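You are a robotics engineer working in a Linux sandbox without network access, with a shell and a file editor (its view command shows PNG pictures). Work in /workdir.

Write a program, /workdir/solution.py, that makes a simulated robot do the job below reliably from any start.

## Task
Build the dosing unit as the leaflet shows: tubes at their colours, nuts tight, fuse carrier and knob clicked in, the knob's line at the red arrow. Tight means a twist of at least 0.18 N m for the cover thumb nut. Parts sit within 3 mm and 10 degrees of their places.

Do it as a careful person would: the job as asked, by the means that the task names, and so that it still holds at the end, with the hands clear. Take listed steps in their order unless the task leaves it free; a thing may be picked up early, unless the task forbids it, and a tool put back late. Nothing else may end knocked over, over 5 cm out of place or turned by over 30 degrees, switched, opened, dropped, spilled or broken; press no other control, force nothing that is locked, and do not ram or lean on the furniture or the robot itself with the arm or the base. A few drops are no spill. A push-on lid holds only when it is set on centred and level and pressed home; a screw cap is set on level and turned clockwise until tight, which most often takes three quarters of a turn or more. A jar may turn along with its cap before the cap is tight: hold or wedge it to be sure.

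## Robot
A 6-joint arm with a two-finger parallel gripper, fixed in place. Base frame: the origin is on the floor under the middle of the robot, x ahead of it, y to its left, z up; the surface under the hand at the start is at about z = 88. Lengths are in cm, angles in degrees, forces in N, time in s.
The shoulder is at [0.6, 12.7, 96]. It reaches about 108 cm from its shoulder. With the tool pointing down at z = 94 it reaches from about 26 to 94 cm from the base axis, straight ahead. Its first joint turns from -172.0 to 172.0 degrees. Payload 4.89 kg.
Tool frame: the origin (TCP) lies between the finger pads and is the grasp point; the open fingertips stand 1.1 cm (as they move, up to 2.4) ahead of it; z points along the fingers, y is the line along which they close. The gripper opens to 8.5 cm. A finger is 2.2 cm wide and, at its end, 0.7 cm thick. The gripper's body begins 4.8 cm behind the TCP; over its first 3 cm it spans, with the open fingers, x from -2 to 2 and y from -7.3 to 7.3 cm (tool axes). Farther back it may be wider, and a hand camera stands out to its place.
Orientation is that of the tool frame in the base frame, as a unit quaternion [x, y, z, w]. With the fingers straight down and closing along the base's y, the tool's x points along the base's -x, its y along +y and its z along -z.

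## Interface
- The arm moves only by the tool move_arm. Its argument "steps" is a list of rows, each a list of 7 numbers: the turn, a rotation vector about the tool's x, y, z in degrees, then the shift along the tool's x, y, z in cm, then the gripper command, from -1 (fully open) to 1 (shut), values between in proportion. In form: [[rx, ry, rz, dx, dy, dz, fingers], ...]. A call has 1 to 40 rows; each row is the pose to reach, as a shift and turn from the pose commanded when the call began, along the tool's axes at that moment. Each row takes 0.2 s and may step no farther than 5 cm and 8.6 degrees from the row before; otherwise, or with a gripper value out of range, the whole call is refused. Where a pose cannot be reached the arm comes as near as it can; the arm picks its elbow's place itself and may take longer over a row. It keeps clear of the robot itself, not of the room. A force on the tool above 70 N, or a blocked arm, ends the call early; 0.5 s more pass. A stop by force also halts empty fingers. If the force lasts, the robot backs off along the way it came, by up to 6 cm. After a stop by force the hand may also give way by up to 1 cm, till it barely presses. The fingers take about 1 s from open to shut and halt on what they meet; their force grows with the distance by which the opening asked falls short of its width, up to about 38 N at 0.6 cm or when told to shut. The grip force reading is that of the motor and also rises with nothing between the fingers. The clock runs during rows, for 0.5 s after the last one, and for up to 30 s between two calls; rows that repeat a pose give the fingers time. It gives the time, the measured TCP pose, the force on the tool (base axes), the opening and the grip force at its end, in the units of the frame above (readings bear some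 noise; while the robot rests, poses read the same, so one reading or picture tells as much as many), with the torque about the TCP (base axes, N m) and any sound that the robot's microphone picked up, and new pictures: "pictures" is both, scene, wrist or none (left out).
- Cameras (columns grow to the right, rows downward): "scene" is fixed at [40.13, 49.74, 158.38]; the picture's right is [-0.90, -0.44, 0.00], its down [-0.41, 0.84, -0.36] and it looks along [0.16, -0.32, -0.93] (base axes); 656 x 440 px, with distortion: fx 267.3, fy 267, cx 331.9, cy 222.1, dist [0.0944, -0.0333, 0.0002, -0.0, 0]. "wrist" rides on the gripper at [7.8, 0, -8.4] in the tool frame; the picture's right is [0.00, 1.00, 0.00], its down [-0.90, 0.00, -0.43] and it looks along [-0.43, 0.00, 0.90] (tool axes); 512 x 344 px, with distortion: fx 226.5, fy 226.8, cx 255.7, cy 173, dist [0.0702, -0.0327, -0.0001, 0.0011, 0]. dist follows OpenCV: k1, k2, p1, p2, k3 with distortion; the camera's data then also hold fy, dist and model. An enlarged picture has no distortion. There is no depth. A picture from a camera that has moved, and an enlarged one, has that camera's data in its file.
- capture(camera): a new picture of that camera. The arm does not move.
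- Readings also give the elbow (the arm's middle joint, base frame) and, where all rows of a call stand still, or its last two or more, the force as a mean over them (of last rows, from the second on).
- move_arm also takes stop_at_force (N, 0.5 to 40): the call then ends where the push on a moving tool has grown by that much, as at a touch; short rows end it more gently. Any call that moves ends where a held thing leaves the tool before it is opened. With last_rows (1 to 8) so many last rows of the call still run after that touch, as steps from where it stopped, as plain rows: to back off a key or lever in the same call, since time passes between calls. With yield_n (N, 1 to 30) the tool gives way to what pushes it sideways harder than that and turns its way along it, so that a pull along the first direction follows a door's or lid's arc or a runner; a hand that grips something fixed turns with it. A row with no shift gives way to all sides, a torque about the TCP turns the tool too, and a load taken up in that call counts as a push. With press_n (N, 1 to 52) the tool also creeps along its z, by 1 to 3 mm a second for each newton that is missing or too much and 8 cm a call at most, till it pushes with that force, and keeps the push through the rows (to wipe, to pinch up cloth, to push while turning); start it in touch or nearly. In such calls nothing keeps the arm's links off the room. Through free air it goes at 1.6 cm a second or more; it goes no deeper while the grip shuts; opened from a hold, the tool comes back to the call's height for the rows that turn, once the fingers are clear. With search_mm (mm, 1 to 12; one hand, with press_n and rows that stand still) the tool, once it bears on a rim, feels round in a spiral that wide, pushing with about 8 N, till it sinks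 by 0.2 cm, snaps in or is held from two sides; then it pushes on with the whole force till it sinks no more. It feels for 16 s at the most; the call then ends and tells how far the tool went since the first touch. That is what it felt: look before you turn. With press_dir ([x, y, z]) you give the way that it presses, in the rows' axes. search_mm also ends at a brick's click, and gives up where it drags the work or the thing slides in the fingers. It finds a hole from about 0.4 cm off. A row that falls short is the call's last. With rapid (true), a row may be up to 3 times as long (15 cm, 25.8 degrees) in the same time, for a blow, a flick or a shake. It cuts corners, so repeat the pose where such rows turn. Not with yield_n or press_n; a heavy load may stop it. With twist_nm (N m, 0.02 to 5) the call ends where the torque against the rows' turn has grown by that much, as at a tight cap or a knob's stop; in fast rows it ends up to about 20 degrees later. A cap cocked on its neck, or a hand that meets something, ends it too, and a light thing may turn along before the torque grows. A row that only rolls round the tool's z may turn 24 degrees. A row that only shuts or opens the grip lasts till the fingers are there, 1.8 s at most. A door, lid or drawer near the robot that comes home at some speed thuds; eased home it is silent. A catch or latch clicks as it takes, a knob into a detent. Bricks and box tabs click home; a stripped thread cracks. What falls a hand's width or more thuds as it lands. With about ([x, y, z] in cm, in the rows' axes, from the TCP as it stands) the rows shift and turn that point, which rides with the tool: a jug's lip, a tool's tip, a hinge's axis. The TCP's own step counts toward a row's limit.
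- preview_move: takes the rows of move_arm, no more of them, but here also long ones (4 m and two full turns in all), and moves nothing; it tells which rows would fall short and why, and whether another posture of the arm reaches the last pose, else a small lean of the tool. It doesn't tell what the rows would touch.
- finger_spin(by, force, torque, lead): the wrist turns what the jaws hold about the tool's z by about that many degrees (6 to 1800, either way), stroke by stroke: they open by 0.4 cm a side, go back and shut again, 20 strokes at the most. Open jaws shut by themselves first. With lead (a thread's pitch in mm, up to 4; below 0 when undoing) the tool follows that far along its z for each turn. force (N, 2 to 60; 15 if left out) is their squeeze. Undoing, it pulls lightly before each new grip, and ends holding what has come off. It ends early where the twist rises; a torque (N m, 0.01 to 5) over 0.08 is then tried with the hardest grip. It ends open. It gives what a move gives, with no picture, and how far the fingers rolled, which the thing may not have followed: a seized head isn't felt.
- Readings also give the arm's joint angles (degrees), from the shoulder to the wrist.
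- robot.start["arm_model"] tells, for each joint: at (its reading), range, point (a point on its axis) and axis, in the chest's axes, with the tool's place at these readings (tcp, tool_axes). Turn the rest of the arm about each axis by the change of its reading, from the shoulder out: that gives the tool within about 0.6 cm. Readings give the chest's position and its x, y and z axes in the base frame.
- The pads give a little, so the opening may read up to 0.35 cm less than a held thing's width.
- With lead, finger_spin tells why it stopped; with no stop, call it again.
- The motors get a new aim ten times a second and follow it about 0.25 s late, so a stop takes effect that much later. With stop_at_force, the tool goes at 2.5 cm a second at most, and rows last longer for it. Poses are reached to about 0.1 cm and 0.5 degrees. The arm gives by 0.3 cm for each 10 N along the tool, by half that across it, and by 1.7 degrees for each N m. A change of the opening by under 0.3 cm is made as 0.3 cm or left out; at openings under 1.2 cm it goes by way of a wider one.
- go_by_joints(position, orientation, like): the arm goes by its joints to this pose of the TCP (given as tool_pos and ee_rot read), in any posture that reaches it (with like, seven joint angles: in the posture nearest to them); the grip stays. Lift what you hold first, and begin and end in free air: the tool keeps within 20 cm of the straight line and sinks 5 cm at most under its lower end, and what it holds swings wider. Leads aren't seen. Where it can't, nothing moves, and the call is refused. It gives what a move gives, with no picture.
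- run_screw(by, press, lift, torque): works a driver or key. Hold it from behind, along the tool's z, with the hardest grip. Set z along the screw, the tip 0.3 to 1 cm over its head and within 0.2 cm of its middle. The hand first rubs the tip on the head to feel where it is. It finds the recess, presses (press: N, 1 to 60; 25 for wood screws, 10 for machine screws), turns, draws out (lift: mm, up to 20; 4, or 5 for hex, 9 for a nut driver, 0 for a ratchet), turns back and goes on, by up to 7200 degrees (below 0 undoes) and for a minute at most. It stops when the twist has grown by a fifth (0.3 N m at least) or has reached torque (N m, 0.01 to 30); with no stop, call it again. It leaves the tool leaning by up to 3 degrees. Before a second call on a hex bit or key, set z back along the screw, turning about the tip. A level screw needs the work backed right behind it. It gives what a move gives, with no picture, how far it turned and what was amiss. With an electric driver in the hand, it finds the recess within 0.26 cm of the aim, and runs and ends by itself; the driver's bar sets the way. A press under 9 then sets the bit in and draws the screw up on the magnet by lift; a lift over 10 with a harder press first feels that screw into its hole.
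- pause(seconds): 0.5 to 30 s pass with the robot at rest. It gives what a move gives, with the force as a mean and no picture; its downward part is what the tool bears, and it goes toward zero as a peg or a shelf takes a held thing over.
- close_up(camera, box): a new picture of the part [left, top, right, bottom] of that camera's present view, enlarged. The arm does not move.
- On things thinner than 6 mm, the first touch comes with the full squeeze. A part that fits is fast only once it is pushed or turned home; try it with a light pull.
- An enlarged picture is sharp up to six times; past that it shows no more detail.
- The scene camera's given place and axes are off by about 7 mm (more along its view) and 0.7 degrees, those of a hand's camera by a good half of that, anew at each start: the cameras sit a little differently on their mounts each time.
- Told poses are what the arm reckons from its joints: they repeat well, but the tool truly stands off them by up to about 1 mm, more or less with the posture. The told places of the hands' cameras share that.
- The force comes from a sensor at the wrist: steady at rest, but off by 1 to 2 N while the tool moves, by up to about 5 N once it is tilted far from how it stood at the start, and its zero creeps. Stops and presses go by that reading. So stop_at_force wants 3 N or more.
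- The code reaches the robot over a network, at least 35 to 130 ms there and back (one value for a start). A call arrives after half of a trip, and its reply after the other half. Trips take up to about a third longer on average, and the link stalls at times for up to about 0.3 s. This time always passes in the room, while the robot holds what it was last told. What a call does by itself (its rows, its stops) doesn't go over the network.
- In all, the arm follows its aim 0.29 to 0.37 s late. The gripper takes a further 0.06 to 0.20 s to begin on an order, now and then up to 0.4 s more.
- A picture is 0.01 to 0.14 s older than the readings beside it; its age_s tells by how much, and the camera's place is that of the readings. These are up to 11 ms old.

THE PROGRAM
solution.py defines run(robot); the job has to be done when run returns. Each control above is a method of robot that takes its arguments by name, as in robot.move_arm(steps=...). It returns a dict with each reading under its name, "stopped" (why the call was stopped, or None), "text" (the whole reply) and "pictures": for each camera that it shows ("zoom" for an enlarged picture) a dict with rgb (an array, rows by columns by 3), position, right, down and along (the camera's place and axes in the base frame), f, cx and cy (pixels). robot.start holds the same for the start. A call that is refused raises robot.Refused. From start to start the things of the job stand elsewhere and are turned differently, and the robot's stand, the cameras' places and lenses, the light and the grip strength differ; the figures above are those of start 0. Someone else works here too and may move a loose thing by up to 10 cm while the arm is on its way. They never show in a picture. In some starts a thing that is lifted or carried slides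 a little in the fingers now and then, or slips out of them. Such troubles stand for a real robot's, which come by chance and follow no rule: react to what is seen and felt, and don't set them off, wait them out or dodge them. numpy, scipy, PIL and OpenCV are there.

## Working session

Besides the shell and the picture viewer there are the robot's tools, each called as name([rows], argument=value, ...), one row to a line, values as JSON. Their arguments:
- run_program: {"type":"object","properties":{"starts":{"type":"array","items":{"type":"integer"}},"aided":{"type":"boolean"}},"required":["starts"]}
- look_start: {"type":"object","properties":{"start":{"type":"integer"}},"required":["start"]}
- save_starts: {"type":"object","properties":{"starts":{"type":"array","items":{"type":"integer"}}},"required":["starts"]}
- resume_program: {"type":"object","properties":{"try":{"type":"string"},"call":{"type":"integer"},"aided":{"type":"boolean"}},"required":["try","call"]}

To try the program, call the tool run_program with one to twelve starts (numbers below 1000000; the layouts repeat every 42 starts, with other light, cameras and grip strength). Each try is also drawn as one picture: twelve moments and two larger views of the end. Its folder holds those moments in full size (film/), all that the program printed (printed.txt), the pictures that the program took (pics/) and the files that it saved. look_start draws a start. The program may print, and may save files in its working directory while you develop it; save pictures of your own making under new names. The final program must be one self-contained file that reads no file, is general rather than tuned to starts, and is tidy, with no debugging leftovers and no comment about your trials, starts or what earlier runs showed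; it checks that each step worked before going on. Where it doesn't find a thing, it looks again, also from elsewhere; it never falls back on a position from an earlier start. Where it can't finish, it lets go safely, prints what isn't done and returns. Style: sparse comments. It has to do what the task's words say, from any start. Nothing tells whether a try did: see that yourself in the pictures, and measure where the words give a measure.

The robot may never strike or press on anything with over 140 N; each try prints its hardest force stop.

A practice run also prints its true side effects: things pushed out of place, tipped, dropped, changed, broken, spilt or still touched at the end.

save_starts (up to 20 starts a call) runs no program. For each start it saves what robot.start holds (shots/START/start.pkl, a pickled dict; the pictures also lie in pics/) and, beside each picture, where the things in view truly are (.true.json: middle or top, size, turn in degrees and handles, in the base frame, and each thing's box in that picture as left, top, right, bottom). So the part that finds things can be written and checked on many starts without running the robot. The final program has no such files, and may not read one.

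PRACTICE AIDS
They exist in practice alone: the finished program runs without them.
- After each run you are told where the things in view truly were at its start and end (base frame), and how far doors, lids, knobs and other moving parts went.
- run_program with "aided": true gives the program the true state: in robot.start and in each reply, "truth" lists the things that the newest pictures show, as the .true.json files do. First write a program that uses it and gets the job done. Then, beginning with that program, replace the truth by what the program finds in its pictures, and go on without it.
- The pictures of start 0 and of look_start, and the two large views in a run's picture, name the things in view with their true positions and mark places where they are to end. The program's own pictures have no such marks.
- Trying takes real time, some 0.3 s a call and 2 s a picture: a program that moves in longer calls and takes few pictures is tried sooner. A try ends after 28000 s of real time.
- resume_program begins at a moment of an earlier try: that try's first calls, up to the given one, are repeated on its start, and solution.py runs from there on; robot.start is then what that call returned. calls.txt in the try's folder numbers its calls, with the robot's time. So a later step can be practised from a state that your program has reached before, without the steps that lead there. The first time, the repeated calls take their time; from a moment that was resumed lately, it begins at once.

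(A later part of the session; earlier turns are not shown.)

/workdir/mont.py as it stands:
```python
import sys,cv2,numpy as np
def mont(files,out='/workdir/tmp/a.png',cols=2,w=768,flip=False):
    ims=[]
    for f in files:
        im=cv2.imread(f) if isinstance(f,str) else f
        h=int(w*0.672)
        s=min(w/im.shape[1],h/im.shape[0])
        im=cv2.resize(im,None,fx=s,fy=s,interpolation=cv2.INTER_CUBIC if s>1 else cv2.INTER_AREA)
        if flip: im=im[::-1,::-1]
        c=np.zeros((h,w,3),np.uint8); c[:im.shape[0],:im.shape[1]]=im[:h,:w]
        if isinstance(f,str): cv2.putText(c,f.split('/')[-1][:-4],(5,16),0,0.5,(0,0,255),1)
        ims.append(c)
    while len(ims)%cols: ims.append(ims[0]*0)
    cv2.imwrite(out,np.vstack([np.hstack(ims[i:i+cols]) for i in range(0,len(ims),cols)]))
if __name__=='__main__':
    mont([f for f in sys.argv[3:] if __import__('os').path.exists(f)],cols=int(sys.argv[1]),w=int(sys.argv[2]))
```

```bash
cd /workdir && cat src/f_plan.py
```

```text
# ---------------------------------------------------------------- choosing grips and routes

APPROACH_GAP, RELEASE_GAP, TIGHT_GAP, STANDOFF = 1.0, 0.6, 0.35, 4.0
SPOTS = grid([-21, -3], [-32, -26, -12, 0, 12, 26, 32])
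SLIGHT = (0, 10, -10, 20, -20, 30, -30)
STEEP = (*SLIGHT, 45, -45, 60, -60, 90, -90, 110, -110, 120, -120, 135, -135, 150, -150, 180)


class Relief:
    """Height maps of all that stands on the bench, for keeping the hand clear of it."""
    CELL, CORNER, SHAPE = 0.15, np.array([-60, -80]), np.array([700, 1060])
    fixed = None

    def __init__(self, parts, arm, failed):
        if Relief.fixed is None:
            Relief.fixed = np.full(self.SHAPE, TABLE, np.float32)
            for solid in [BOARD, *EQUIPMENT, *bodies(UNIT)]:
                top = grid(*(np.arange(a + 0.03, b, 0.1) for a, b in zip(solid.lo[:2], solid.hi[:2])), [solid.hi[2]])
                self.stamp(Relief.fixed, top[solid.holds(top)])
        self.near, self.failed = Relief.fixed.copy(), failed
        self.shoulder, self.ahead = arm.shoulder, arm.origin[0, :2]
        for part in parts:
            self.stamp(self.near, apply(part.pose, part.kind.dense))
        small, medium, large = (cv2.getStructuringElement(cv2.MORPH_ELLIPSE, (n, n)) for n in (3, 5, 15))
        self.core = cv2.erode(self.near, small) - 0.1
        self.close, self.wide = cv2.dilate(self.near, medium), cv2.dilate(self.near, large)

    def cells(self, points):
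        index = np.clip(np.int32((points[..., :2] - self.CORNER) / self.CELL), 0, self.SHAPE - 1)
        return index[..., 0], index[..., 1]

    def stamp(self, heights, points):
        np.maximum.at(heights, self.cells(points), points[:, 2])

    def above(self, heights, points):
        return points[..., 2] - heights[self.cells(points)]

    def bears(self, points):
        """Whether a thing with these points is borne on all sides, and not sunk."""
        feet = points[self.above(self.wide, points) < 0.8] - points.mean(0)
        borne = (feet @ arc(0, 0, 0, 1, 0.5)[:, :3].T > -0.6).any(0).all()
        return borne and np.median(self.above(self.near, points)) > -0.3

    def behind(self, view, pixel, rise):
        """Where the line of sight through a pixel comes down to `rise` above the things under it."""
        ray = np.linspace(view.on_plane(pixel, 3 + rise), view.on_plane(pixel, TABLE + rise), 91)
        return ray[np.argmax(self.above(self.near, ray) < rise + 0.01)]

    def reachable(self, poses, slack=0.0):
        spare, roll, joints = posture(poses, self.shoulder)
        out = joints[..., 0, :2] - self.shoulder[:2]
        room = np.minimum(norm(joints - np.clip(joints, SHELF.lo, SHELF.hi)), self.above(self.wide, joints)).min(-1)
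        sideways = np.abs((poses[..., :3, 2] * unit(joints[..., 1, :] - joints[..., 2, :])).sum(-1))
        outwards = (poses[..., :2, 2] * unit(out)).sum(-1)
        forwards = unit(joints[..., 2, :2] - self.shoulder[:2]) @ self.ahead
        return np.min([spare - 1, (ROLL_LIMIT - np.abs(roll)) / 5, norm(out) - 27, room - 8,
                       8 - 10 * sideways, 6 + 10 * outwards, 4 + 20 * forwards], 0) > -slack

    def cost(self, poses, width, gap=0.0, caution=1.0, grazing=False):
        """How awkward these tool poses are for fingers that open by a gap; infinite where the arm can't take them."""
        lean, cost = 180 - tilt(poses), np.full(len(poses), np.inf)
        ok = (lean < 78) & (np.abs(poses[:, 2, 1]) < 0.75)
        ok[ok] = self.reachable(poses[ok]) & self.reachable(shift(z=STANDOFF) @ poses[ok])
        body = self.above(self.wide, apply_each(poses[ok], BODY)).min(1)
        ok[ok] = body > 0.5
        points = apply_each(poses[ok], np.vstack([fingers(width), fingers(min(width + gap, OPEN))]))
        cells = self.cells(points)
        core, near, close, wide = (points[..., 2] - top[cells] for top in (self.core, self.near, self.close, self.wide))
        room = (core if grazing else near).min(1)
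        tight = 8 * np.maximum(0.3 - room, 0) + (close < 0).any(1)
        tight += (100 * (near < 0) + 6 * (close < 0) + 6 * (wide < 0)).mean(1)
        cost[ok] = (np.where(room > 0.1, caution * tight, np.inf) + np.maximum(2 - body[body > 0.5], 0)
                    + lean[ok] / 30 + (lean[ok] / 45) ** 2 + 10 * np.abs(poses[ok, 2, 1]))
        for pose in self.failed:
            cost += 8 / (1 + (((poses - pose) * [2, 2, 2, 0.25]) ** 2).sum((1, 2)))
        return cost

    def opening(self, pose, least, most):
        """The widest opening in this range that leaves the fingers well clear."""
        clear = [width for width in np.linspace(least, most, 6)
                 if self.above(self.wide, apply(pose, fingers(width))).min() > 0.3]
        return max(clear, default=least)

    def blocked(self, points, way):
        """The share of a thing's points that run into others as it is shifted."""
        return np.clip(-self.above(self.near, points + np.linspace(way / 5, way, 5)[:, None]), 0, 1).mean()

    def obscured(self, poses, point):
        """Whether something stands between the hand's camera and a point."""
        rays = point + np.linspace(0.1, 1, 30)[:, None] * (apply_each(poses, np.array([LENS])) - point)
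        return (self.above(self.wide, rays) < 0).any(1)

    def crossing(self, start, goal, height, turns=0):
        """Close poses on a way across at this height that stays in reach and rolls the way that the wrist allows."""
        axis = np.cross(start[:3, 2], goal[:3, 2])
        tip = np.r_[0, 0, 0, unit(axis) * heading((start[:3, 2] @ goal[:3, 2], norm(axis)))]
        spin = heading((inv(from_vector(tip) @ start) @ goal)[:, 0]) + 360 * turns
        count = 3 * int(max(apart(start, goal)[0] / 4, (abs(spin) + norm(tip)) / 7.5)) + 4
        path = np.array([from_vector(t * tip) @ start @ turn('z', t * spin) for t in np.linspace(0, 1, count)])
        path[:, :3, 3] = np.linspace(*([*T[:2, 3], max(T[2, 3], height)] for T in (start, goal)), count)
        for _ in range(3):
            spare, roll, joints = posture(path, self.shoulder)
            out = joints[:, 0, :2] - self.shoulder[:2]
            path[:, :2, 3] += (np.minimum(spare - 0.8, 0) + np.maximum(27 - norm(out), 0))[:, None] * unit(out)
        wraps = np.round(np.diff(roll) / 360).sum()
        return self.crossing(start, goal, height, wraps) if wraps and not turns else path

    def route(self, start, goal, load, margin=1.5):
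        """The lowest clear way up, across and down."""
        def room(poses):
            return self.above(self.wide, apply_each(np.array(poses), np.vstack([BODY, load]))).min()

        lowest, ways = min(start[2, 3], goal[2, 3]), []
        for height in np.arange(lowest, max(lowest + 1, 15)):
            path = self.crossing(start, goal, height)
            if len(path) == 4 and room(path) > room([start, goal]) - 0.3:
                return [goal]
            ways.append((min(room(path), margin) - 3 * (not self.reachable(path, 1).all()), path))
            if ways[-1][0] >= margin:
                break
        path = max(ways, key=lambda way: way[0])[1]
        return [path[0], *path[::3]]


@functools.lru_cache
def grips(kind, hold, leans, grazing):
    """Sets of tool poses on a part, each with a cost that grows as the pads cover less of it."""
    line, found = grid([0], [0], np.linspace(-0.5, 0.5, 12) * hold.length), []
    stretch = 10 * max(hold.width + APPROACH_GAP - OPEN, 0)
    for lean in leans:
        asides = span(0.8, 0.1) if grazing else span(0.8 if lean else 0, 0.2)
        for aside, deep in itertools.product(asides, np.arange(0.1, 0.9, 0.15)):
            tips = down((0, 0, 0), 0, lean) @ shift(aside, 0, deep)
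            x, _, z = apply(inv(tips), line).T
            share = np.mean((np.abs(x) < 0.95) & (z < -0.05))
            if share > 0.45:
                x, y, z = apply_each(inv(hold.frames @ tips), kind.dense[::5]).T
                in_pads = (np.abs(x) < 1.15) & (z < 0.05) & (np.abs(np.abs(y) - hold.width / 2 - 0.75) < 0.6)
                poses = hold.frames[~(in_pads | (z < -3.5)).any(0)] @ tips @ shift(z=-fingertip(hold.width))
                found.append((7 * (1 - share) + 1.5 * abs(aside) + 0.3 * deep + stretch, poses))
    return [grip for grip in found if len(grip[1])]


Plan = collections.namedtuple('Plan', 'cost part grip width opening goal')
NO_PLAN = Plan(75, None, None, None, None, None)


def better_plan(best, extra, relief, part, hold, leans, grazing, goals, tool):
    """The cheapest way to take a part by this hold to one of the goals, if it beats the best so far."""
    goals, gap = np.array(goals), TIGHT_GAP if grazing else APPROACH_GAP
    for weakness, poses in grips(part.kind, hold, leans, grazing) if len(goals) and extra < best.cost else ():
        picks = part.pose @ poses
        costs = extra + weakness + relief.cost(picks, hold.width, gap, 1, grazing)
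        costs += 0.3 * (1 - picks[:, :3, 1] @ tool[:3, 1])
        costs += 2 * relief.obscured(shift(z=STANDOFF) @ picks, (part.pose @ hold.frames[0])[:3, 3])
        for k in np.argsort(costs)[:2]:
            if costs[k] < best.cost:
                places = goals @ poses[k]
                rolls = posture(np.array([picks[k], *places]), relief.shoulder)[1]
                totals = costs[k] + np.abs(rolls[1:] - rolls[0]) / 600 + relief.cost(places, hold.width, RELEASE_GAP, 0.3)
                if totals.min() < best.cost:
                    best = Plan(totals.min(), part, poses[k], hold.width, min(hold.width + gap, OPEN), goals[totals.argmin()])
    return best


def resting_ways(part):
    """Sets of turns at which a part can be put down, those that are of most use first."""
    kind = part.kind
    if kind.flat:
        halfway = [kind.resting(turn('y', slope)) for slope in (45, 60)]
    else:
        rolls = (0, 180) if kind.name == 'rotor' else np.arange(0, 360, 30) + 90 - heading(part.pose[2])
        halfway = [kind.lying @ turn('z', roll) for roll in rolls]
    inverted = [kind.resting(turn('y', 8 * kind.flat) @ turn('x', 180))]
    ways = [(AROUND, [kind.upright])] + [(yaws, rests) for rests in (halfway, inverted) for yaws in (SLIGHT, (-90, 90, 180))]
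    return [np.array([turn('z', yaw) @ rest for yaw in yaws for rest in rests]) for yaws, rests in ways]


def set_downs(relief, part, rests):
    """Poses at these turns on the free, level spots of the bench that are nearest to a part."""
    spots, free = np.c_[SPOTS, np.minimum(ground(SPOTS), MAT)], []
    for spot in sorted(spots, key=lambda spot: norm(spot - part.at) + abs(spot[1]) / 2):
        poses = shift(*spot) @ rests
        cells = relief.cells(apply_each(poses, part.kind.sparse))
        level = ((relief.wide[cells] < spot[2] + 0.1) & (relief.near[cells] > spot[2] - 0.1)).all(1)
        if level.any():
            free.append(poses[level])
    return [pose for poses in free[:4] for pose in poses]


def plan_move(options, seats, tool):
    """A plan that takes one of the (relief, part) options to a seat, or else to where it is easier to take."""
    best = NO_PLAN
    for grazing, risk in ((False, 0), (True, 50)):
        for relief, part in options:
            leans = (0,) if part.kind.name == 'nut' else SLIGHT
            if tilt(part.pose) < 50:
                best = better_plan(best, risk, relief, part, part.kind.holds[0], leans, grazing, seats, tool)
        for relief, part in options:
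            for rank, rests in enumerate(resting_ways(part)):
                detour = risk + 3 + rank if grazing else (12 if part.astray else 6) + 13 * rank
                goals = set_downs(relief, part, rests) if detour < best.cost else []
                for hold in part.kind.holds:
                    best = better_plan(best, detour, relief, part, hold, STEEP, grazing, goals, tool)
    return best


def plan_drag(relief, laden, part, tried):
    """Where the shut fingertips can press on a part, and the untried shift that frees it best; None if nowhere.

    `laden` is the relief with the part in it.
    """
    points = apply(part.pose, part.kind.dense[::9])

    def trouble(way):
        moved, best = Part(part.kind, shift(*way) @ part.pose), NO_PLAN
        for hold in part.kind.holds:
            best = better_plan(best, 0, relief, moved, hold, STEEP, False, [moved.pose], moved.pose)
        repeats = sum(norm(moved.at - place) < 2 for place in tried)
        return min(best.cost, 25) + 150 * relief.blocked(points, way) + 20 * repeats + way @ unit(part.at - relief.shoulder)

    way = min(arc(0, 0, 0, 2.5, 1.3)[:, :3], key=trouble)
    tops = points[laden.above(laden.wide, points) > -0.15]
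    tips = [down((0, 0, 0.25), yaw, lean) @ shift(z=-fingertip(0)) for yaw, lean in grid(range(0, 360, 30), span(30, 15))]
    poses = np.array([shift(*top) @ tip for top in tops[::len(tops) // 40 + 1] for tip in tips]).reshape(-1, 4, 4)
    costs = laden.cost(poses, 0) + np.minimum(relief.cost(shift(*way) @ poses, 0), 20)
    costs += 6 * norm((poses @ (0, 0, fingertip(0), 1))[:, :2] - points.mean(0)[:2]) / part.kind.size
    return (poses[costs.argmin()], way) if np.isfinite(costs).any() else None
```

```bash
cd /workdir && sed -n 1,420p src/g_job.py
```

```text
# ---------------------------------------------------------------- the job

SURFACE, LIKELY = 88.0, 0.55
NUT_OPENING, PITCH, TIGHT = 3.4, 0.1, 0.23
STATIONS = [(7, -14), (7, 12), (7, 36), (-12, 32), (-28, 30), (-28, 0), (-28, -30), (-12, -32), (7, -38)]

# From how far above and in front a part comes down, how proud it may then stand, and the turns at which it fits.
Fitting = collections.namedtuple('Fitting', 'rise front proud turns')
FITTINGS = {'rotor': Fitting(3.8, 0, 0.3, (0, 180)), 'roller': Fitting(2.4, 0, 0.35, AROUND),
            'tube': Fitting(2.8, 0.1, 0.3, [0]), 'cover': Fitting(2.2, 0, 0.3, [0]),
            'nut': Fitting(1.9, 0, 0.8, range(0, 360, 20)), 'knob': Fitting(2.0, 0, 0.8, [0]),
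            'fuse': Fitting(1.9, 0, 0.95, AROUND)}


class Mishap(Exception):
    """An attempt went wrong, and another may work."""


class Stuck(Exception):
    """A step can't be done."""


class Job:
    def __init__(self, robot):
        self.arm, self.finder = Arm(robot), None
        self.loose, self.fitted = [], []
        self.failed, self.vacant, self.dragged = [], [], []
        self.held = None
        self.last_seen = np.zeros(3)

    # ------------------------------------------------------------ looking

    def find_unit(self):
        """Returns the unit's rough pose and a view of all of it."""
        arm, height = self.arm, SURFACE - TABLE
        for aside in (0, -35, 35, 0):
            score, guess = max((spot_unit(view, height) for view in (arm.overview(), arm.look())), key=lambda f: f[0])
            if score > 0.5:
                arm.move(guess @ down((-7, 0, 15), 0), rest=1)
                view = arm.look()
                guess = spot_unit(view, height)[1]
                guesses = [guess @ turn('z', yaw) @ shift(z=z) for yaw, z in grid(span(3, 1), span(1, 0.5))]
                for _, guess in scan(UNIT, guesses, view, 1.5, 0.25)[:1]:
                    guess = fit(UNIT, guess, view, [1, 1, 1, 0.5, 0.5, 2], 0.6)
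                if view.support(UNIT, guess) > 0.35:
                    return guess, view
            arm.move(down((55, aside, SURFACE + 35), 0), rest=1)
        raise Stuck('the unit is not in sight')

    def study_unit(self):
        """Takes the unit's frame for all later poses, and returns the labels' colours and the arrow's heading."""
        arm, (guess, view) = self.arm, self.find_unit()
        white = np.median(view.colours(apply(guess, grid([-10.3, -9.3], [-15, -12, -9, -2, 0, 2, 9, 12, 15], [0]))), (0, 1))
        labels = [view.colours(apply(guess, grid(LABEL + span(0.6, 0.3), y + span(3, 0.2), [0]))) / white for y in PUMPS]
        colours = max(itertools.permutations(TUBE_COLOURS),
                      key=lambda names: sum(tinted(label, TUBE_COLOURS[name]).sum() for label, name in zip(labels, names)))
        guess, views = shift(*guess[:3, 3]) @ turn('z', heading(guess[:, 0])), []
        for at, yaw, lean in (((-3, 5, 11), -70, 25), ((-2, 0, 10), 0, -15), ((-3, -5, 11), 70, 25), ((-1, 0, 11), 0, 20)):
            arm.move(guess @ down(at, yaw, lean), rest=2)
            views += [arm.look(apply(guess, (-4, y, 0)), 7) for y in (-6, 6)]
        self.finder, (arm.origin, arm.mount) = Finder(white), fit_mount(guess, views)
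        knob, dial = np.array([*KNOB_AT, 0]), arc(0, 0, 0, 1.85, 0.03)[:, :3]
        redness = self.look(knob, 3).colours(knob + dial)[0] / white @ [1, -1, 0]
        return colours, heading(dial[redness > 0.5 * redness.max()].sum(0))

    def look(self, point, radius):
        near = [part.model for part in self.fitted if norm(part.at - point) < 9]
        return self.arm.look(point, radius, [(UNIT, np.eye(4)), *near])

    def known(self, kind):
        """The loose parts of this kind, or else the likeliest of the doubtful ones."""
        parts = sorted((part for part in self.loose if part.kind is kind), key=lambda part: -part.support)
        return [part for part in parts if part.sure] or parts[:1]

    def missing(self, kind):
        return sum(part.kind is kind and part.sure for part in self.loose + self.fitted) < kind.count

    def inspect(self, kind, lead, astray=False, guesses=()):
        """Takes a close look at a lead and notes the part, if it is there."""
        view = self.look(lead, 9.5 if kind.solids is TUBE and astray else kind.zoom)
        part = self.finder.examine(kind, view, lead, astray)
        if astray and part.support < 0.87:
            relief = self.relief(*(other for other in self.loose if other.kind is kind and other.covers(lead)))
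            other = self.finder.examine_anyhow(kind, view, lead, relief, guesses)
            part = other if other.support > part.support + (0.02 if kind.flat else 0.08) else part
        part.support -= 0.04 * sum(norm(place - part.at) < 1.5 for place in self.vacant)
        if part.support < LIKELY or any(other.kind is kind and norm(other.at - part.at) < 1 for other in self.fitted):
            return None
        part.astray = astray
        same = [other for other in self.loose if other.kind is kind and part.covers(other.at)]
        part = max([part] + same, key=lambda other: other.support)
        self.loose = [other for other in self.loose if other not in same] + [part]
        return part

    def glance(self, astray=None):
        """Notes the missing parts that show from here. The kind `astray` is sought in any place and pose."""
        view, relief = self.arm.look(blockers=[(UNIT, np.eye(4))]), self.relief(*self.loose)
        for kind in filter(self.missing, KINDS.values()):
            alike = [part for part in self.loose + self.fitted if part.kind is kind and part.sure]
            for pixel in self.finder.leads(kind, view, alike, kind is astray):
                lead = relief.behind(view, pixel, kind.middle[2])
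                if kind.grey and any(part.sure and part.covers(lead) and (part.kind is kind or not part.kind.flat)
                                     for part in self.loose + alike):
                    continue
                on_bench = -33 < lead[0] < (21 if lead[1] > -5 else 30) and abs(lead[1]) < 58
                if self.missing(kind) and on_bench and view.sees(lead[None])[0] and (kind is astray or lead[2] < -1):
                    self.inspect(kind, lead, kind is astray)

    def survey(self, enough, astray=None):
        """Looks from over the place last seen and then from all over the bench, until it has seen enough."""
        for yaw in (0, 90, -90) if astray else (0,):
            pose = down((*np.minimum(self.last_seen[:2], (15, 45)), 12), yaw)
            stations = [pose] + [down((*at, 12), yaw) @ shift(x=-LENS[0]) for at in STATIONS]
            stations += [down((0, y, 12), yaw) for y in (-10, 10) if astray]
            while stations and not enough():
                near = self.last_seen if astray else pose[:3, 3]
                pose = stations.pop(np.argmin([norm(station[:3, 3] - near) for station in stations]))
                while posture(pose, self.arm.shoulder)[0] < 1.5:
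                    pose = shift(*unit(self.arm.shoulder - pose[:3, 3])[:2] / 2) @ pose
                with contextlib.suppress(Mishap):
                    self.travel(pose, OPEN)
                self.glance(astray)

    def unit_error(self, view, place):
        """How far the unit seems to stand off in this view, about this place."""
        return fit(UNIT, np.eye(4), view, [0.1, 0.1, 0.01, 0.01, 0.01, 0.03], 0.15, place)

    # ------------------------------------------------------------ handling

    def relief(self, *without):
        parts = [part for part in self.loose + self.fitted if part.sure and part not in without]
        return Relief(parts, self.arm, self.failed)

    def move(self, *goals, **options):
        """A move that notices the loss of the part in the hand."""
        free = self.arm.move(*goals, **options)
        if self.held and (self.arm.width < 0.25 or 'left the tool' in self.arm.reply['text']):
            self.held, self.last_seen = None, self.arm.pose[:3, 3]
            raise Mishap('it left the fingers')
        return free

    def travel(self, goal, width=None):
        """Goes up and across, then feels its way down."""
        load = fingers(self.arm.width)
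        load = np.vstack([load, apply(self.held.pose, self.held.kind.sparse) if self.held else fingers(width)])
        path = self.relief().route(self.arm.pose, goal, load)
        free = self.move(*path, width=width, rest=1)
        if free and not within(path[-1], goal, 0.01, 0.1):
            free = self.move(goal, rest=1, stop_at_force=10)
        if not free:
            self.failed.append(goal)
            raise Mishap('the arm was stopped on its way')

    def choose(self, parts, seats):
        on_unit = [part for part in parts if part.at[2] > -1]
        return plan_move([(self.relief(part), part) for part in on_unit or parts], seats, self.arm.pose)

    def drag(self, part):
        """Draws a part that can't be gripped towards the open, with the shut fingertips on its top."""
        plan = plan_drag(self.relief(part), self.relief(), part, self.dragged)
        self.loose.remove(part)
        self.last_seen = part.at
        if plan is None:
            self.vacant.append(part.at)
            return
        pose, way = plan
        self.dragged.append(part.at + way)
        self.travel(shift(z=STANDOFF) @ pose, 0)
        self.arm.move(shift(z=-0.6) @ pose, step=0.2, stop_at_force=3)
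        pressing = dict(press_n=5, press_dir=(-pose[2, :3]).tolist())
        self.arm.move(rest=4, **pressing)
        self.arm.move(shift(*way) @ self.arm.pose, step=0.2, stop_at_force=15, **pressing)

    def approach(self, kind, seats):
        """Goes over a part of this kind and returns a plan made from a fresh look at it."""
        parts = self.known(kind)
        if not parts:
            raise Stuck(f'no {kind.name} is in sight')
        for looks in range(5):
            plan = self.choose(parts, seats)
            if plan is NO_PLAN:
                self.drag(max(parts, key=lambda part: part.at[2]))
                raise Mishap('there was no room to take it')
            above = backed(plan.part.pose @ plan.grip, STANDOFF)
            if looks and within(self.arm.pose, above, 1.2, 22):
                return plan
            widest = min(plan.width + (5 if kind.flat else 3), OPEN)
            self.travel(above, self.relief().opening(above, plan.opening, widest))
            if looks == 4:
                return plan
            self.loose.remove(plan.part)
            self.last_seen = plan.part.at
            parts = [self.inspect(kind, plan.part.at, plan.part.astray, [plan.part.pose])]
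            if parts == [None]:
                self.vacant.append(plan.part.at)
                raise Mishap('it is no longer there')

    def grasp(self, plan):
        arm, pose = self.arm, plan.part.pose @ plan.grip
        self.failed.append(pose)
        arm.move(backed(pose, STANDOFF), width=plan.opening, rest=3, stop_at_force=10)
        if not arm.move(pose, stop_at_force=8) and not within(arm.pose, pose, 0.3, 5):
            raise Mishap('the fingers met something')
        arm.move(width=0, rest=2)
        self.loose.remove(plan.part)
        if abs(arm.width - plan.width) > 0.35:
            raise Mishap('the fingers did not close on it')
        self.failed.pop()
        self.held = Part(plan.part.kind, inv(arm.pose) @ plan.part.pose)
        if not self.move(shift(z=STANDOFF) @ pose, step=1.5):
            raise Mishap('it did not come up')

    def release(self):
        arm, self.held = self.arm, None
        arm.move(width=min(arm.width + RELEASE_GAP, OPEN), rest=2)
        arm.move(backed(arm.pose, np.clip(12 - arm.pose[2, 3], 0, STANDOFF)), step=1.5)

    def measure_hold(self):
        """Sees how the part now lies between the pads, and returns the view."""
        arm, kind = self.arm, self.held.kind
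        pads, expected = arm.pose @ shift(z=fingertip(arm.width) - 0.6), arm.pose @ self.held.pose
        view = self.look(apply(expected, (0, 0, 0.5)), kind.zoom)
        turns = span(8, 4) if kind.name in ('nut', 'knob') else [0]
        swung = [pads @ turn('y', a) @ inv(pads) @ expected @ turn('z', b) for a in span(36, 3 if kind.flat else 6) for b in turns]
        guesses = [expected] + distinct(scan(kind.solids, swung, view, 1.2, 0.12, pads[:3, ::2].T), 1)
        for _, pose in scan(kind.solids, [expected @ turn('z', b) for b in turns], view, 0.18, 0.06, pads[:3, :2].T)[:1]:
            guesses[0] = pose
        poses = [fit(kind.solids, guess, view, [0.15, 0.03, 0.15, 0.5, 3, 3], frame=pads) for guess in guesses]
        if abs((inv(arm.pose) @ poses[0])[2, 3] - self.held.pose[2, 3]) < 0.12 and not kind.flat:
            poses[0] = fit(kind.solids, guesses[0], view, [0.15, 0.03, 0.003, 0.5, 3, 3], frame=pads)
        supports = [view.support(kind.solids, pose) for pose in poses]
        best = -1 if supports[-1] > supports[0] + 0.08 else 0
        self.held = Part(kind, inv(arm.pose) @ poses[best], supports[best])
        view.blockers.append((kind.solids, poses[best]))
        return view

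    def hover(self, goal):
        """Brings the part to a goal in free air and returns a view from there."""
        for _ in range(3):
            self.travel(goal @ inv(self.held.pose))
            view = self.measure_hold()
            if within(self.arm.pose @ self.held.pose, goal, 0.3, 4):
                break
        return view

    def lower(self, goal, rise, force, front=0.0):
        """Lowers the part until it bears, and tells how far above the goal that is."""
        pose = goal @ inv(self.held.pose)
        self.move(shift(-front, 0, rise) @ pose)
        way = [(-front, 0, 0.55 * rise), (0, 0, 0.35 * rise), (0, 0, -0.2 - 0.035 * force)]
        self.move(*(shift(*at) @ pose for at in way), step=0.3, stop_at_force=force)
        return self.arm.pose[2, 3] - pose[2, 3]

    def set_down(self, goal):
        """Puts the part down; a flat one that is stood aslant tips upright, and has to be found again."""
        part = Part(self.held.kind, goal)
        self.hover(shift(z=1.5) @ goal)
        self.lower(goal, 1.5, 4)
        self.release()
        part.astray, self.last_seen = True, part.at
        if not (part.kind.flat and 20 < tilt(goal) < 90):
            self.loose.append(part)

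    def recover(self):
        """Frees the hand after a mishap; a part that it still holds is put on a free spot."""
        with contextlib.suppress(Mishap):
            if self.held:
                relief, part = self.relief(), Part(self.held.kind, self.arm.pose @ self.held.pose)
                goals = np.array([goal for rests in resting_ways(part) for goal in set_downs(relief, part, rests)])
                costs = relief.cost(shift(z=1) @ goals.reshape(-1, 4, 4) @ inv(self.held.pose), self.arm.width)
                if np.isfinite(costs).any():
                    return self.set_down(goals[costs.argmin()])
        if self.held:
            self.arm.move(shift(z=TABLE - self.arm.pose[2, 3]) @ self.arm.pose, step=0.5, stop_at_force=4)
        self.release()

    # ------------------------------------------------------------ assembling

    def insert(self, seat, fitting):
        """Lowers the part on to its seat, and returns the seat as it was seen from close by."""
        for force in (6, 8, 10, 12):
            seen = self.unit_error(self.hover(shift(z=fitting.rise) @ seat), seat) @ seat
            if self.held.support < 0.4:
                raise Mishap('it lies badly in the fingers')
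            if self.lower(seen, fitting.rise, force, fitting.front) < fitting.proud:
                return seen
            self.move(shift(z=fitting.rise) @ seat @ inv(self.held.pose), step=1)
        self.failed.append(seat @ inv(self.held.pose))
        raise Mishap('it did not go on')

    def tighten(self, seat):
        """Runs the nut down in long strokes until it resists and proves tight."""
        arm, self.held = self.arm, None
        for _ in range(20):
            arm.move(width=NUT_OPENING)
            arm.move(down(apply(seat, (0, 0, fingertip(2.5) + 0.5)), arm.yaw))
            arm.spin(-ROLL_LIMIT - arm.roll, NUT_OPENING)
            free = arm.spin(2 * ROLL_LIMIT, 0, lead=PITCH, twist_nm=0.08)
            if arm.width < 2:
                raise Mishap('it came off the stud')
            if not free and self.nip_up():
                return self.release()
        raise Stuck('a nut did not come tight')

    def nip_up(self):
        """Turns the nut on in small steps while it resists, and tells whether the twist has twice read tight."""
        arm = self.arm
        arm.spin(min(-arm.roll, 0), NUT_OPENING)
        zero, twists = np.mean([arm.twist() for _ in range(4)]), [0]
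        while len(twists) < (30 if max(twists) > 0.08 else 10):
            arm.spin(3, 0, step=2)
            twists.append(arm.reply['wrist_torque'][2] - zero)
            if 'crack' in arm.heard:
                raise Stuck('a thread is stripped')
            if sorted(twists)[-2] > TIGHT:
                return True
        return False

    def click(self, kind, seat):
        """Presses the part home, first as it is held and then with the shut fingertips."""
        arm = self.arm
        if 'snap' not in arm.heard:
            self.move(shift(z=-0.7) @ seat @ inv(self.held.pose), step=0.15, stop_at_force=18)
        self.release()
        for force in (30, 40):
            if 'snap' not in arm.heard:
                pose = down(apply(seat, (0, 0, kind.height + fingertip(0))), arm.yaw)
                arm.move(shift(z=2.5) @ pose, width=0, rest=3)
                arm.move(shift(z=-1.5) @ pose, step=0.2, stop_at_force=force)
                if force == 40 and 'snap' not in arm.heard:
                    arm.move(rest=12, press_n=52)
                arm.move(shift(z=3) @ pose)
        if 'snap' not in arm.heard:
            raise Mishap('it did not click')

    def seated(self, kind, seat):
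        """Looks at a part that was let go of on its seat, and notes it as fitted."""
        self.arm.move(width=OPEN)
        view = self.look(apply(seat, (0, 0, 1)), kind.zoom)
        turns = kind.looks if kind.name in ('nut', 'knob') else [0]
        spread = [0.1, 0.1, 0.2, 2, 2, 5] if kind.flat else [0.03, 0.03, 0.3, 1, 1, 5]
        guesses = distinct(scan(kind.solids, [seat @ turn('z', a) for a in turns], view, 1.8, 0.15, np.eye(3)[2:]), 1)
        poses = [fit(kind.solids, guess, view, spread) for guess in [seat] + guesses]
        pose = max(poses, key=lambda pose: view.support(kind.solids, pose))
        if view.support(kind.solids, pose) < 0.45:
            raise Mishap('it is not on its seat')
        view.blockers.append((kind.solids, pose))
        off = to_vector(inv(self.unit_error(view, seat) @ seat) @ pose)
        if norm(off[:3]) > 0.3 or norm(off[3:5]) > 6 or (abs(off[5]) > 9 and kind.name not in ('nut', 'roller', 'fuse')):
            raise Mishap('it sits askew')
        self.fitted.append(Part(kind, seat @ turn('z', off[5])))
        return self.fitted[-1].pose

    def attempt(self, kind, seat):
        """Returns the pose of the fitted part, or None if it was only put where it is easier to take."""
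        fitting = FITTINGS[kind.name.split()[-1]]
        plan = self.approach(kind, [seat @ turn('z', a) for a in fitting.turns])
        self.grasp(plan)
        if not within(plan.goal, seat, 1, 360):
            return self.set_down(plan.goal)
        self.arm.heard, self.last_seen = '', seat[:3, 3]
        seen = self.insert(plan.goal, fitting)
        if kind.name in ('knob', 'fuse'):
            self.click(kind, seen)
        elif kind.name == 'nut':
            self.tighten(seen)
        else:
            self.release()
        return self.seated(kind, plan.goal)

    def install(self, name, seat):
        kind, self.failed = KINDS[name], []
        for astray in (None, kind):
            self.survey(lambda: any(part.sure for part in self.known(kind)), astray)
        for _ in range(12):
            try:
                pose = self.attempt(kind, seat)
                if pose is not None:
                    return pose
            except Mishap as mishap:
                print(f'{name}: {mishap}')
                self.recover()
            self.survey(lambda: not self.missing(kind), kind)
        raise Stuck(f'the {name} did not go on')

    def build(self):
        colours, arrow = self.study_unit()
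        self.survey(lambda: not any(map(self.missing, KINDS.values())))
        rotors = [self.install('rotor', shift(0, y, 0.06)) for y in PUMPS]
        for rotor, x in itertools.product(rotors, (PIN, -PIN)):
            self.install('roller', shift(*apply(rotor, (x, 0, 0.35))))
        for colour, y in zip(colours, PUMPS):
            self.install(colour + ' tube', shift(0, y, 0.8))
        for y in PUMPS:
            self.install('cover', shift(0, y, 2.6))
        for y in PUMPS:
            self.install('nut', shift(STUD, y, 2.9))
        self.install('knob', shift(*KNOB_AT, 0.2) @ turn('z', arrow))
        self.install('fuse', shift(*FUSE_AT))

    def leave(self):
        """Lets go of anything held and lifts the open hand clear."""
        if self.finder:
            self.recover()
            with contextlib.suppress(Mishap):
                self.travel(down((-18, 0, 14), 0), OPEN)

    def undone(self):
        left = {name: kind.count - sum(part.kind is kind for part in self.fitted) for name, kind in KINDS.items()}
        return ', '.join(f'{count} x {name}' for name, count in left.items() if count)


def run(robot):
    job = Job(robot)
    try:
        job.build()
        print('The dosing unit is built.')
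    except (Stuck, robot.Refused) as reason:
        print(f'Not finished: {reason}. Not fitted: {job.undone()}.')
    job.leave()
```

```bash
cd /workdir && cat hooks.py build.py ed.py load.py && ls shots | head -50 && ls runs | tail -20 && df -h . | tail -1
```

```text
import os, traceback
cv2.setNumThreads(1)
SKIP_TURN = False
DROP_P = 1
GO_ON = True
RESUME = None
SPECIAL = lambda job: False
RNG = np.random.default_rng(); PEND = [None]
N = [0]; EVENTS = []; T0 = time.time()
LOGF = open('log.txt', 'w', buffering=1)
def log(*a): print(*a, file=LOGF)
def keep(**k):
    with open('views.pkl', 'ab') as f: pickle.dump(dict(n=N[0], **k), f)
class Spy:
    def __init__(s, robot):
        s.r = robot; s.start = robot.start; s.Refused = robot.Refused
    def __getattr__(s, name):
        def call(**kw):
            cut = None
            assert N[0] < 1300
            if name == 'move_arm' and PEND[0] is not None:
                st = kw['steps']; cut = int(PEND[0] * len(st)); PEND[0] = None
                kw['steps'] = st[:cut] + [[*x[:6], 1 - 2 * min(JOB.arm.width + 1.5, 8.5) / 8.5] for x in (st + st[-1:] * 2)[cut:cut + 3]]
            t0 = time.time(); r = getattr(s.r, name)(**kw); N[0] += 1
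            if cut is not None: r['text'] += '\nTEST left the tool'; r['stopped'] = 'test'
            if name not in ('close_up', 'capture'):
                known = ('chest', 'elbow', 'joint', 'ee_rot', 'mean force', 'time_s', 'tool_pos', 'ft_force', 'wrist_torque', 'gripper_width', 'grasp_force')
                extra = ' | '.join(l.split('; the commanded')[0] for l in r['text'].split('\n') if not l.startswith(known))
                T = inv(JOB.arm.origin) @ from_vector(np.r_[r['tool_pos'], Rotation.from_quat(r['ee_rot']).as_rotvec(degrees=True)])
                log(f"  #{N[0]} ({time.time()-t0:.0f}s) t{r['time_s']:.0f}", *(f'{k[:6]}={len(v) if k == "steps" else v}' for k, v in kw.items()), T[:3, 3], f"y{wrap(heading(T[:,1])-90):.0f} l{180-tilt(T):.0f} j{r['joint angles'][-1]:.0f} F{r['ft_force']} M{r['wrist_torque'][2]} w{r['gripper_width']} g{r['grasp_force']}", extra)
            return r
        return call
def snap(view, items, tag, **k):
    cv2.imwrite(f'o{N[0]:04d}_{tag.split()[0]}.jpg', overlay(view, items, tag=f'{N[0]} {tag}'), [1, 80])
    keep(tag=tag, png=cv2.imencode('.png', view.rgb)[1], camera=view.camera, f=view.f, centre=view.centre, tool=JOB.arm.pose, w=JOB.arm.width, fitted=[(p.kind.name, p.pose) for p in JOB.fitted], white=JOB.finder.white, **k)
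def hook(cls):
    def deco(f):
        old = getattr(cls, f.__name__)
        setattr(cls, f.__name__, lambda self, *a, **k: f(self, lambda *b, **c: old(self, *b, **c), *a, **k))
    return deco
def pv(T): return f'{T[:3,3]} yaw{heading(T[:,0]) if tilt(T)<60 else heading(-T[:,2]):.1f} tilt{tilt(T):.1f}'
@hook(Finder)
def examine(self, old, kind, view, lead, astray):
    p = old(kind, view, lead, astray); log('examine', N[0], kind.name, lead.round(1), pv(p.pose) if p.support else '', f'{p.support:.2f}')
    snap(view, [p.model] if p.support else [], f'ex_{kind.name} {p.support:.2f}', kind=kind.name, lead=lead, pose=p.pose, loose=[(q.kind.name, q.pose) for q in JOB.loose]); return p
@hook(Finder)
def examine_anyhow(self, old, kind, view, lead, *a):
    p = old(kind, view, lead, *a); log('anyhow', N[0], kind.name, pv(p.pose) if p.support else '', f'{p.support:.2f}')
    if p.support > .4: cv2.imwrite(f'o{N[0]:04d}_any.jpg', overlay(view, [p.model], tag=f'{N[0]} any {p.support:.2f} t{tilt(p.pose):.0f}'), [1, 80])
    return p
@hook(Finder)
def leads(self, old, kind, view, known, astray):
    r = old(kind, view, known, astray)
    if astray:
        im = view.rgb[:, :, ::-1].copy()
        for q in r: cv2.circle(im, (int(q[0]), int(q[1])), 9, (255, 0, 255), 1)
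        cv2.imwrite(f'o{self.gl:04d}_gl.jpg', im)
        keep(tag='gl', kind=kind.name, png=cv2.imencode('.png', view.rgb)[1], camera=view.camera, f=view.f, centre=view.centre, tool=JOB.arm.pose, w=JOB.arm.width, fitted=[], white=self.white)
    return r
@hook(Job)
def insert(self, old, *a):
    if self.may_drop: self.may_drop = False; PEND[0] = RNG.uniform(0.1, 0.95)
    return old(*a)
@hook(Job)
def look(self, old, *a):
    self.view = old(*a); return self.view
@hook(Job)
def glance(self, old, *a):
    self.finder.gl = N[0] + 1; log('glance', N[0] + 1, [k.name for k in KINDS.values() if self.missing(k)]); return old(*a)
@hook(Job)
def choose(self, old, *a):
    p = old(*a)
    if p is NO_PLAN: log('plan NONE', [q.at for q in a[0]]); return p
    T = p.part.pose @ p.grip
    log('plan', f'{p.cost:.1f} w{p.width}', p.part.at, f'yaw{wrap(heading(T[:,1])-90):.0f} lean{180-tilt(T):.0f} tip', apply(p.grip, (0, 0, fingertip(p.width))), '->', pv(p.goal)); return p
@hook(Job)
def measure_hold(self, old):
    h = self.held; v = old(); k = h.kind
    d = np.r_[apply(self.held.pose, k.middle) - apply(h.pose, k.middle), to_vector(self.held.pose @ inv(h.pose))[3:]]
    log('hold', N[0], k.name, d, round(self.held.support, 2))
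    if norm(d[:3]) > .25 or abs(d[4]) > 4: EVENTS.append(f'{N[0]}:{k.name} slid {norm(d[:3]):.1f}/{d[4]:.0f}')
    b = v.blockers; v.blockers = b[:-1]
    snap(v, [(k.solids, self.arm.pose @ self.held.pose)], f'hold_{k.name} {self.held.support:.2f}', kind=k.name, before=h.pose, after=self.held.pose); v.blockers = b
    return v
@hook(Job)
def unit_error(self, old, view, place):
    e = old(view, place); log('unit', to_vector(inv(place) @ e @ place)[:3], round(view.support(UNIT, e), 2)); return e
@hook(Job)
def lower(self, old, *a, **k):
    r = old(*a, **k); log('lowered', round(r, 2)); return r
@hook(Job)
def seated(self, old, kind, seat):
    if SKIP_TURN and kind.name == 'nut': seat = shift(z=.55) @ seat
    try: return old(kind, seat)
    finally:
        v = self.view; s, p = v.blockers.pop() if v.blockers[-1][0] is kind.solids else (kind.solids, seat); su = v.support(s, p)
        log('seated', N[0], kind.name, to_vector(inv(seat) @ p), round(su, 2)); snap(v, [(s, p)], f'seat_{kind.name} {su:.2f}', kind=kind.name, seat=seat, pose=p)
@hook(Job)
def tighten(self, old, seat):
    if SKIP_TURN:
        return self.release()
    return old(seat)
@hook(Job)
def install(self, old, name, seat):
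    self.step += 1
    if SPECIAL(self):
        globals()['NO_PLAN'] = NO_PLAN._replace(cost=16.5); globals()['DROP_P'] = 0
        if name != 'cover': return seat
    if self.step <= self.skip: return self.fitted[min(self.step, len(self.fitted)) - 1].pose
    log('=====', name, seat[:3, 3], 'call', N[0], f'real {time.time()-T0:.0f} cpu {time.process_time():.0f}')
    keep(tag='state', name=name, step=self.step, study=self.study, origin=self.arm.origin, mount=self.arm.mount, white=self.finder.white, loose=[(p.kind.name, p.pose, p.support) for p in self.loose], fitted=[(p.kind.name, p.pose) for p in self.fitted])
    self.doing = name; self.may_drop = RNG.random() < DROP_P * dict(cover=.3, nut=.3, knob=.3, fuse=.3, tube=.17, rotor=.12, roller=.06)[name.split()[-1]]
    try: return old(name, seat)
    except Stuck as e:
        if not GO_ON: raise
        log('STUCK', N[0], e); EVENTS.append(f'{N[0]}:STUCK {e}'); self.recover(); self.fitted.append(Part(KINDS[name], shift(90, 90, -20))); return seat
@hook(Job)
def study_unit(self, old):
    self.step = self.skip = 0
    if not RESUME:
        self.study = old(); log('study', self.study, to_vector(self.arm.origin)); return self.study
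    with open(f'/workdir/runs/{RESUME[0]}/views.pkl', 'rb') as f:
        while True:
            try: r = pickle.load(f)
            except EOFError: break
            if r['n'] > RESUME[1]: break
            if r['tag'] == 'state': s = r
    self.arm.origin, self.arm.mount, self.finder, self.skip = s['origin'], s['mount'], Finder(s['white']), s['step'] - 1
    self.loose, self.fitted = ([Part(KINDS[n], *p) for n, *p in s[k]] for k in ('loose', 'fitted'))
    self.study = s['study']; return self.study
def _mishap(self, text):
    Exception.__init__(self, text); log('MISHAP', N[0], text); EVENTS.append(f'{N[0]}:{getattr(JOB, "doing", "")}: {"TESTDROP" if "TEST" in JOB.arm.reply["text"] else text}')
Mishap.__init__ = _mishap
def run(robot):
    global JOB
    JOB = Job(Spy(robot)); end = 'DONE'
    try: JOB.build(); JOB.leave()
    except Exception as e:
        log(traceback.format_exc()[-900:]); end = repr(e)
    log('END', end, len(JOB.fitted), EVENTS, f'real {time.time()-T0:.0f} cpu {time.process_time():.0f}')
    print(' ' * 3000, end, len(JOB.fitted), len(EVENTS))
import sys,glob
parts=sorted(glob.glob('/workdir/src/*.py'))
open('/workdir/solution.py','w').write('\n\n'.join(open(p).read().rstrip('\n')+'\n' for p in parts+sys.argv[1:]))
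def sub(p, a, b):
    p=p if '.' in p else __import__('glob').glob(f'/workdir/src/{p}_*.py')[0]
    s=open(p).read(); assert a in s, (p, a[:60]); open(p,'w').write(s.replace(a,b))
def between(p, a, b, new):
    p=p if '.' in p else __import__('glob').glob(f'/workdir/src/{p}_*.py')[0]
    s=open(p).read(); i=s.index(a); j=s.index(b,i) if b else len(s); open(p,'w').write(s[:i]+new+s[j:])
import glob,sys
sys.path.insert(0,'/workdir'); sys.path.insert(0,'/workdir/tmp')
for _p in sorted(glob.glob('/workdir/src/*.py'))+['/workdir/dev.py']:
    exec(compile(open(_p).read(),_p,'exec'))
from mont import mont
def undist(p):
    K=np.array([[p['f'],0,p['cx']],[0,p['fy'],p['cy']],[0,0,1]]); K2=K.copy(); K2[1,1]=p['f']
    return {**p,'rgb':cv2.undistort(p['rgb'],K,np.array(p['dist']),None,K2)}
def true_unit(s):
    from lay2 import frame
    R,o,t,a=frame(s%42)
    return shift(*o,94)@turn('z',a)@shift(-3.55,2.04)
def toolT(e):
    T=shift(*e['p']); T[:3,:3]=Rotation.from_quat(e['q']).as_matrix(); return T
def survey(run):
    L=pickle.load(open(run+'/log.pkl','rb')); info=[e for e in L if 'unit' in e][0]; U,M=info['unit'],info['mount']
    import os; f=run.replace('runs/','tmp/cal_')+'.pkl'
    if os.path.exists(f): U,M=pickle.load(open(f,'rb'))
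    es=[e for e in L if e.get('cam')=='wrist' and 'dist' not in e['pic']]
    return U,M,[View(e['pic'],U,M,[(hand(e['w']),inv(U)@toolT(e))]) for e in es],es
def truths(es,U):
    seen={}
    for e in es:
        for t in e['truth'] or []:
            if 'centre' in t: seen[(t['name'],tuple(np.round(t['centre'],0)))]={**t,'u':apply(inv(U),t['centre'])}
    return [t for k,t in sorted(seen.items())]
def getwhite(v,U):
    P=(grid([-10.3,-9.3],[-15,-12,-9,-2,0,2,9,12,15],[0]))
    return np.median(sample(v.smooth,v.project(P[v.sees(P)])[None])[0],0)
def records(run):
    with open(f'/workdir/runs/{run}/views.pkl','rb') as f:
        while True:
            try: yield pickle.load(f)
            except EOFError: return
def viewof(r):
    C=r['camera']
    return View(dict(rgb=cv2.imdecode(r['png'],1),position=C[:3,3],right=C[:3,0],down=C[:3,1],along=C[:3,2],f=r['f'],cx=r['centre'][0],cy=r['centre'][1]),
                blockers=[(hand(r['w']),r['tool']),(UNIT,np.eye(4))]+[(KINDS[n].solids,p) for n,p in r['fitted']])
import types
ARM=types.SimpleNamespace(shoulder=np.array([-68,5,2.]),origin=np.eye(4))
0
1
10
11
12
13
14
15
16
17
18
19
2
20
21
22
23
24
25
26
27
28
29
3
30
31
32
33
34
35
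36
37
38
39
4
40
41
42
43
5
6
7
8
84
9
022_start138
022_start139
022_start143
022_start147
022_start148
022_start151
022_start152
022_start153
022_start162
022_start167
023_start168
023_start173
023_start176
023_start178
023_start181
023_start184
023_start188
023_start199
023_start204
023_start209
/dev/vda        252G  3.3G   78G   5% /
```

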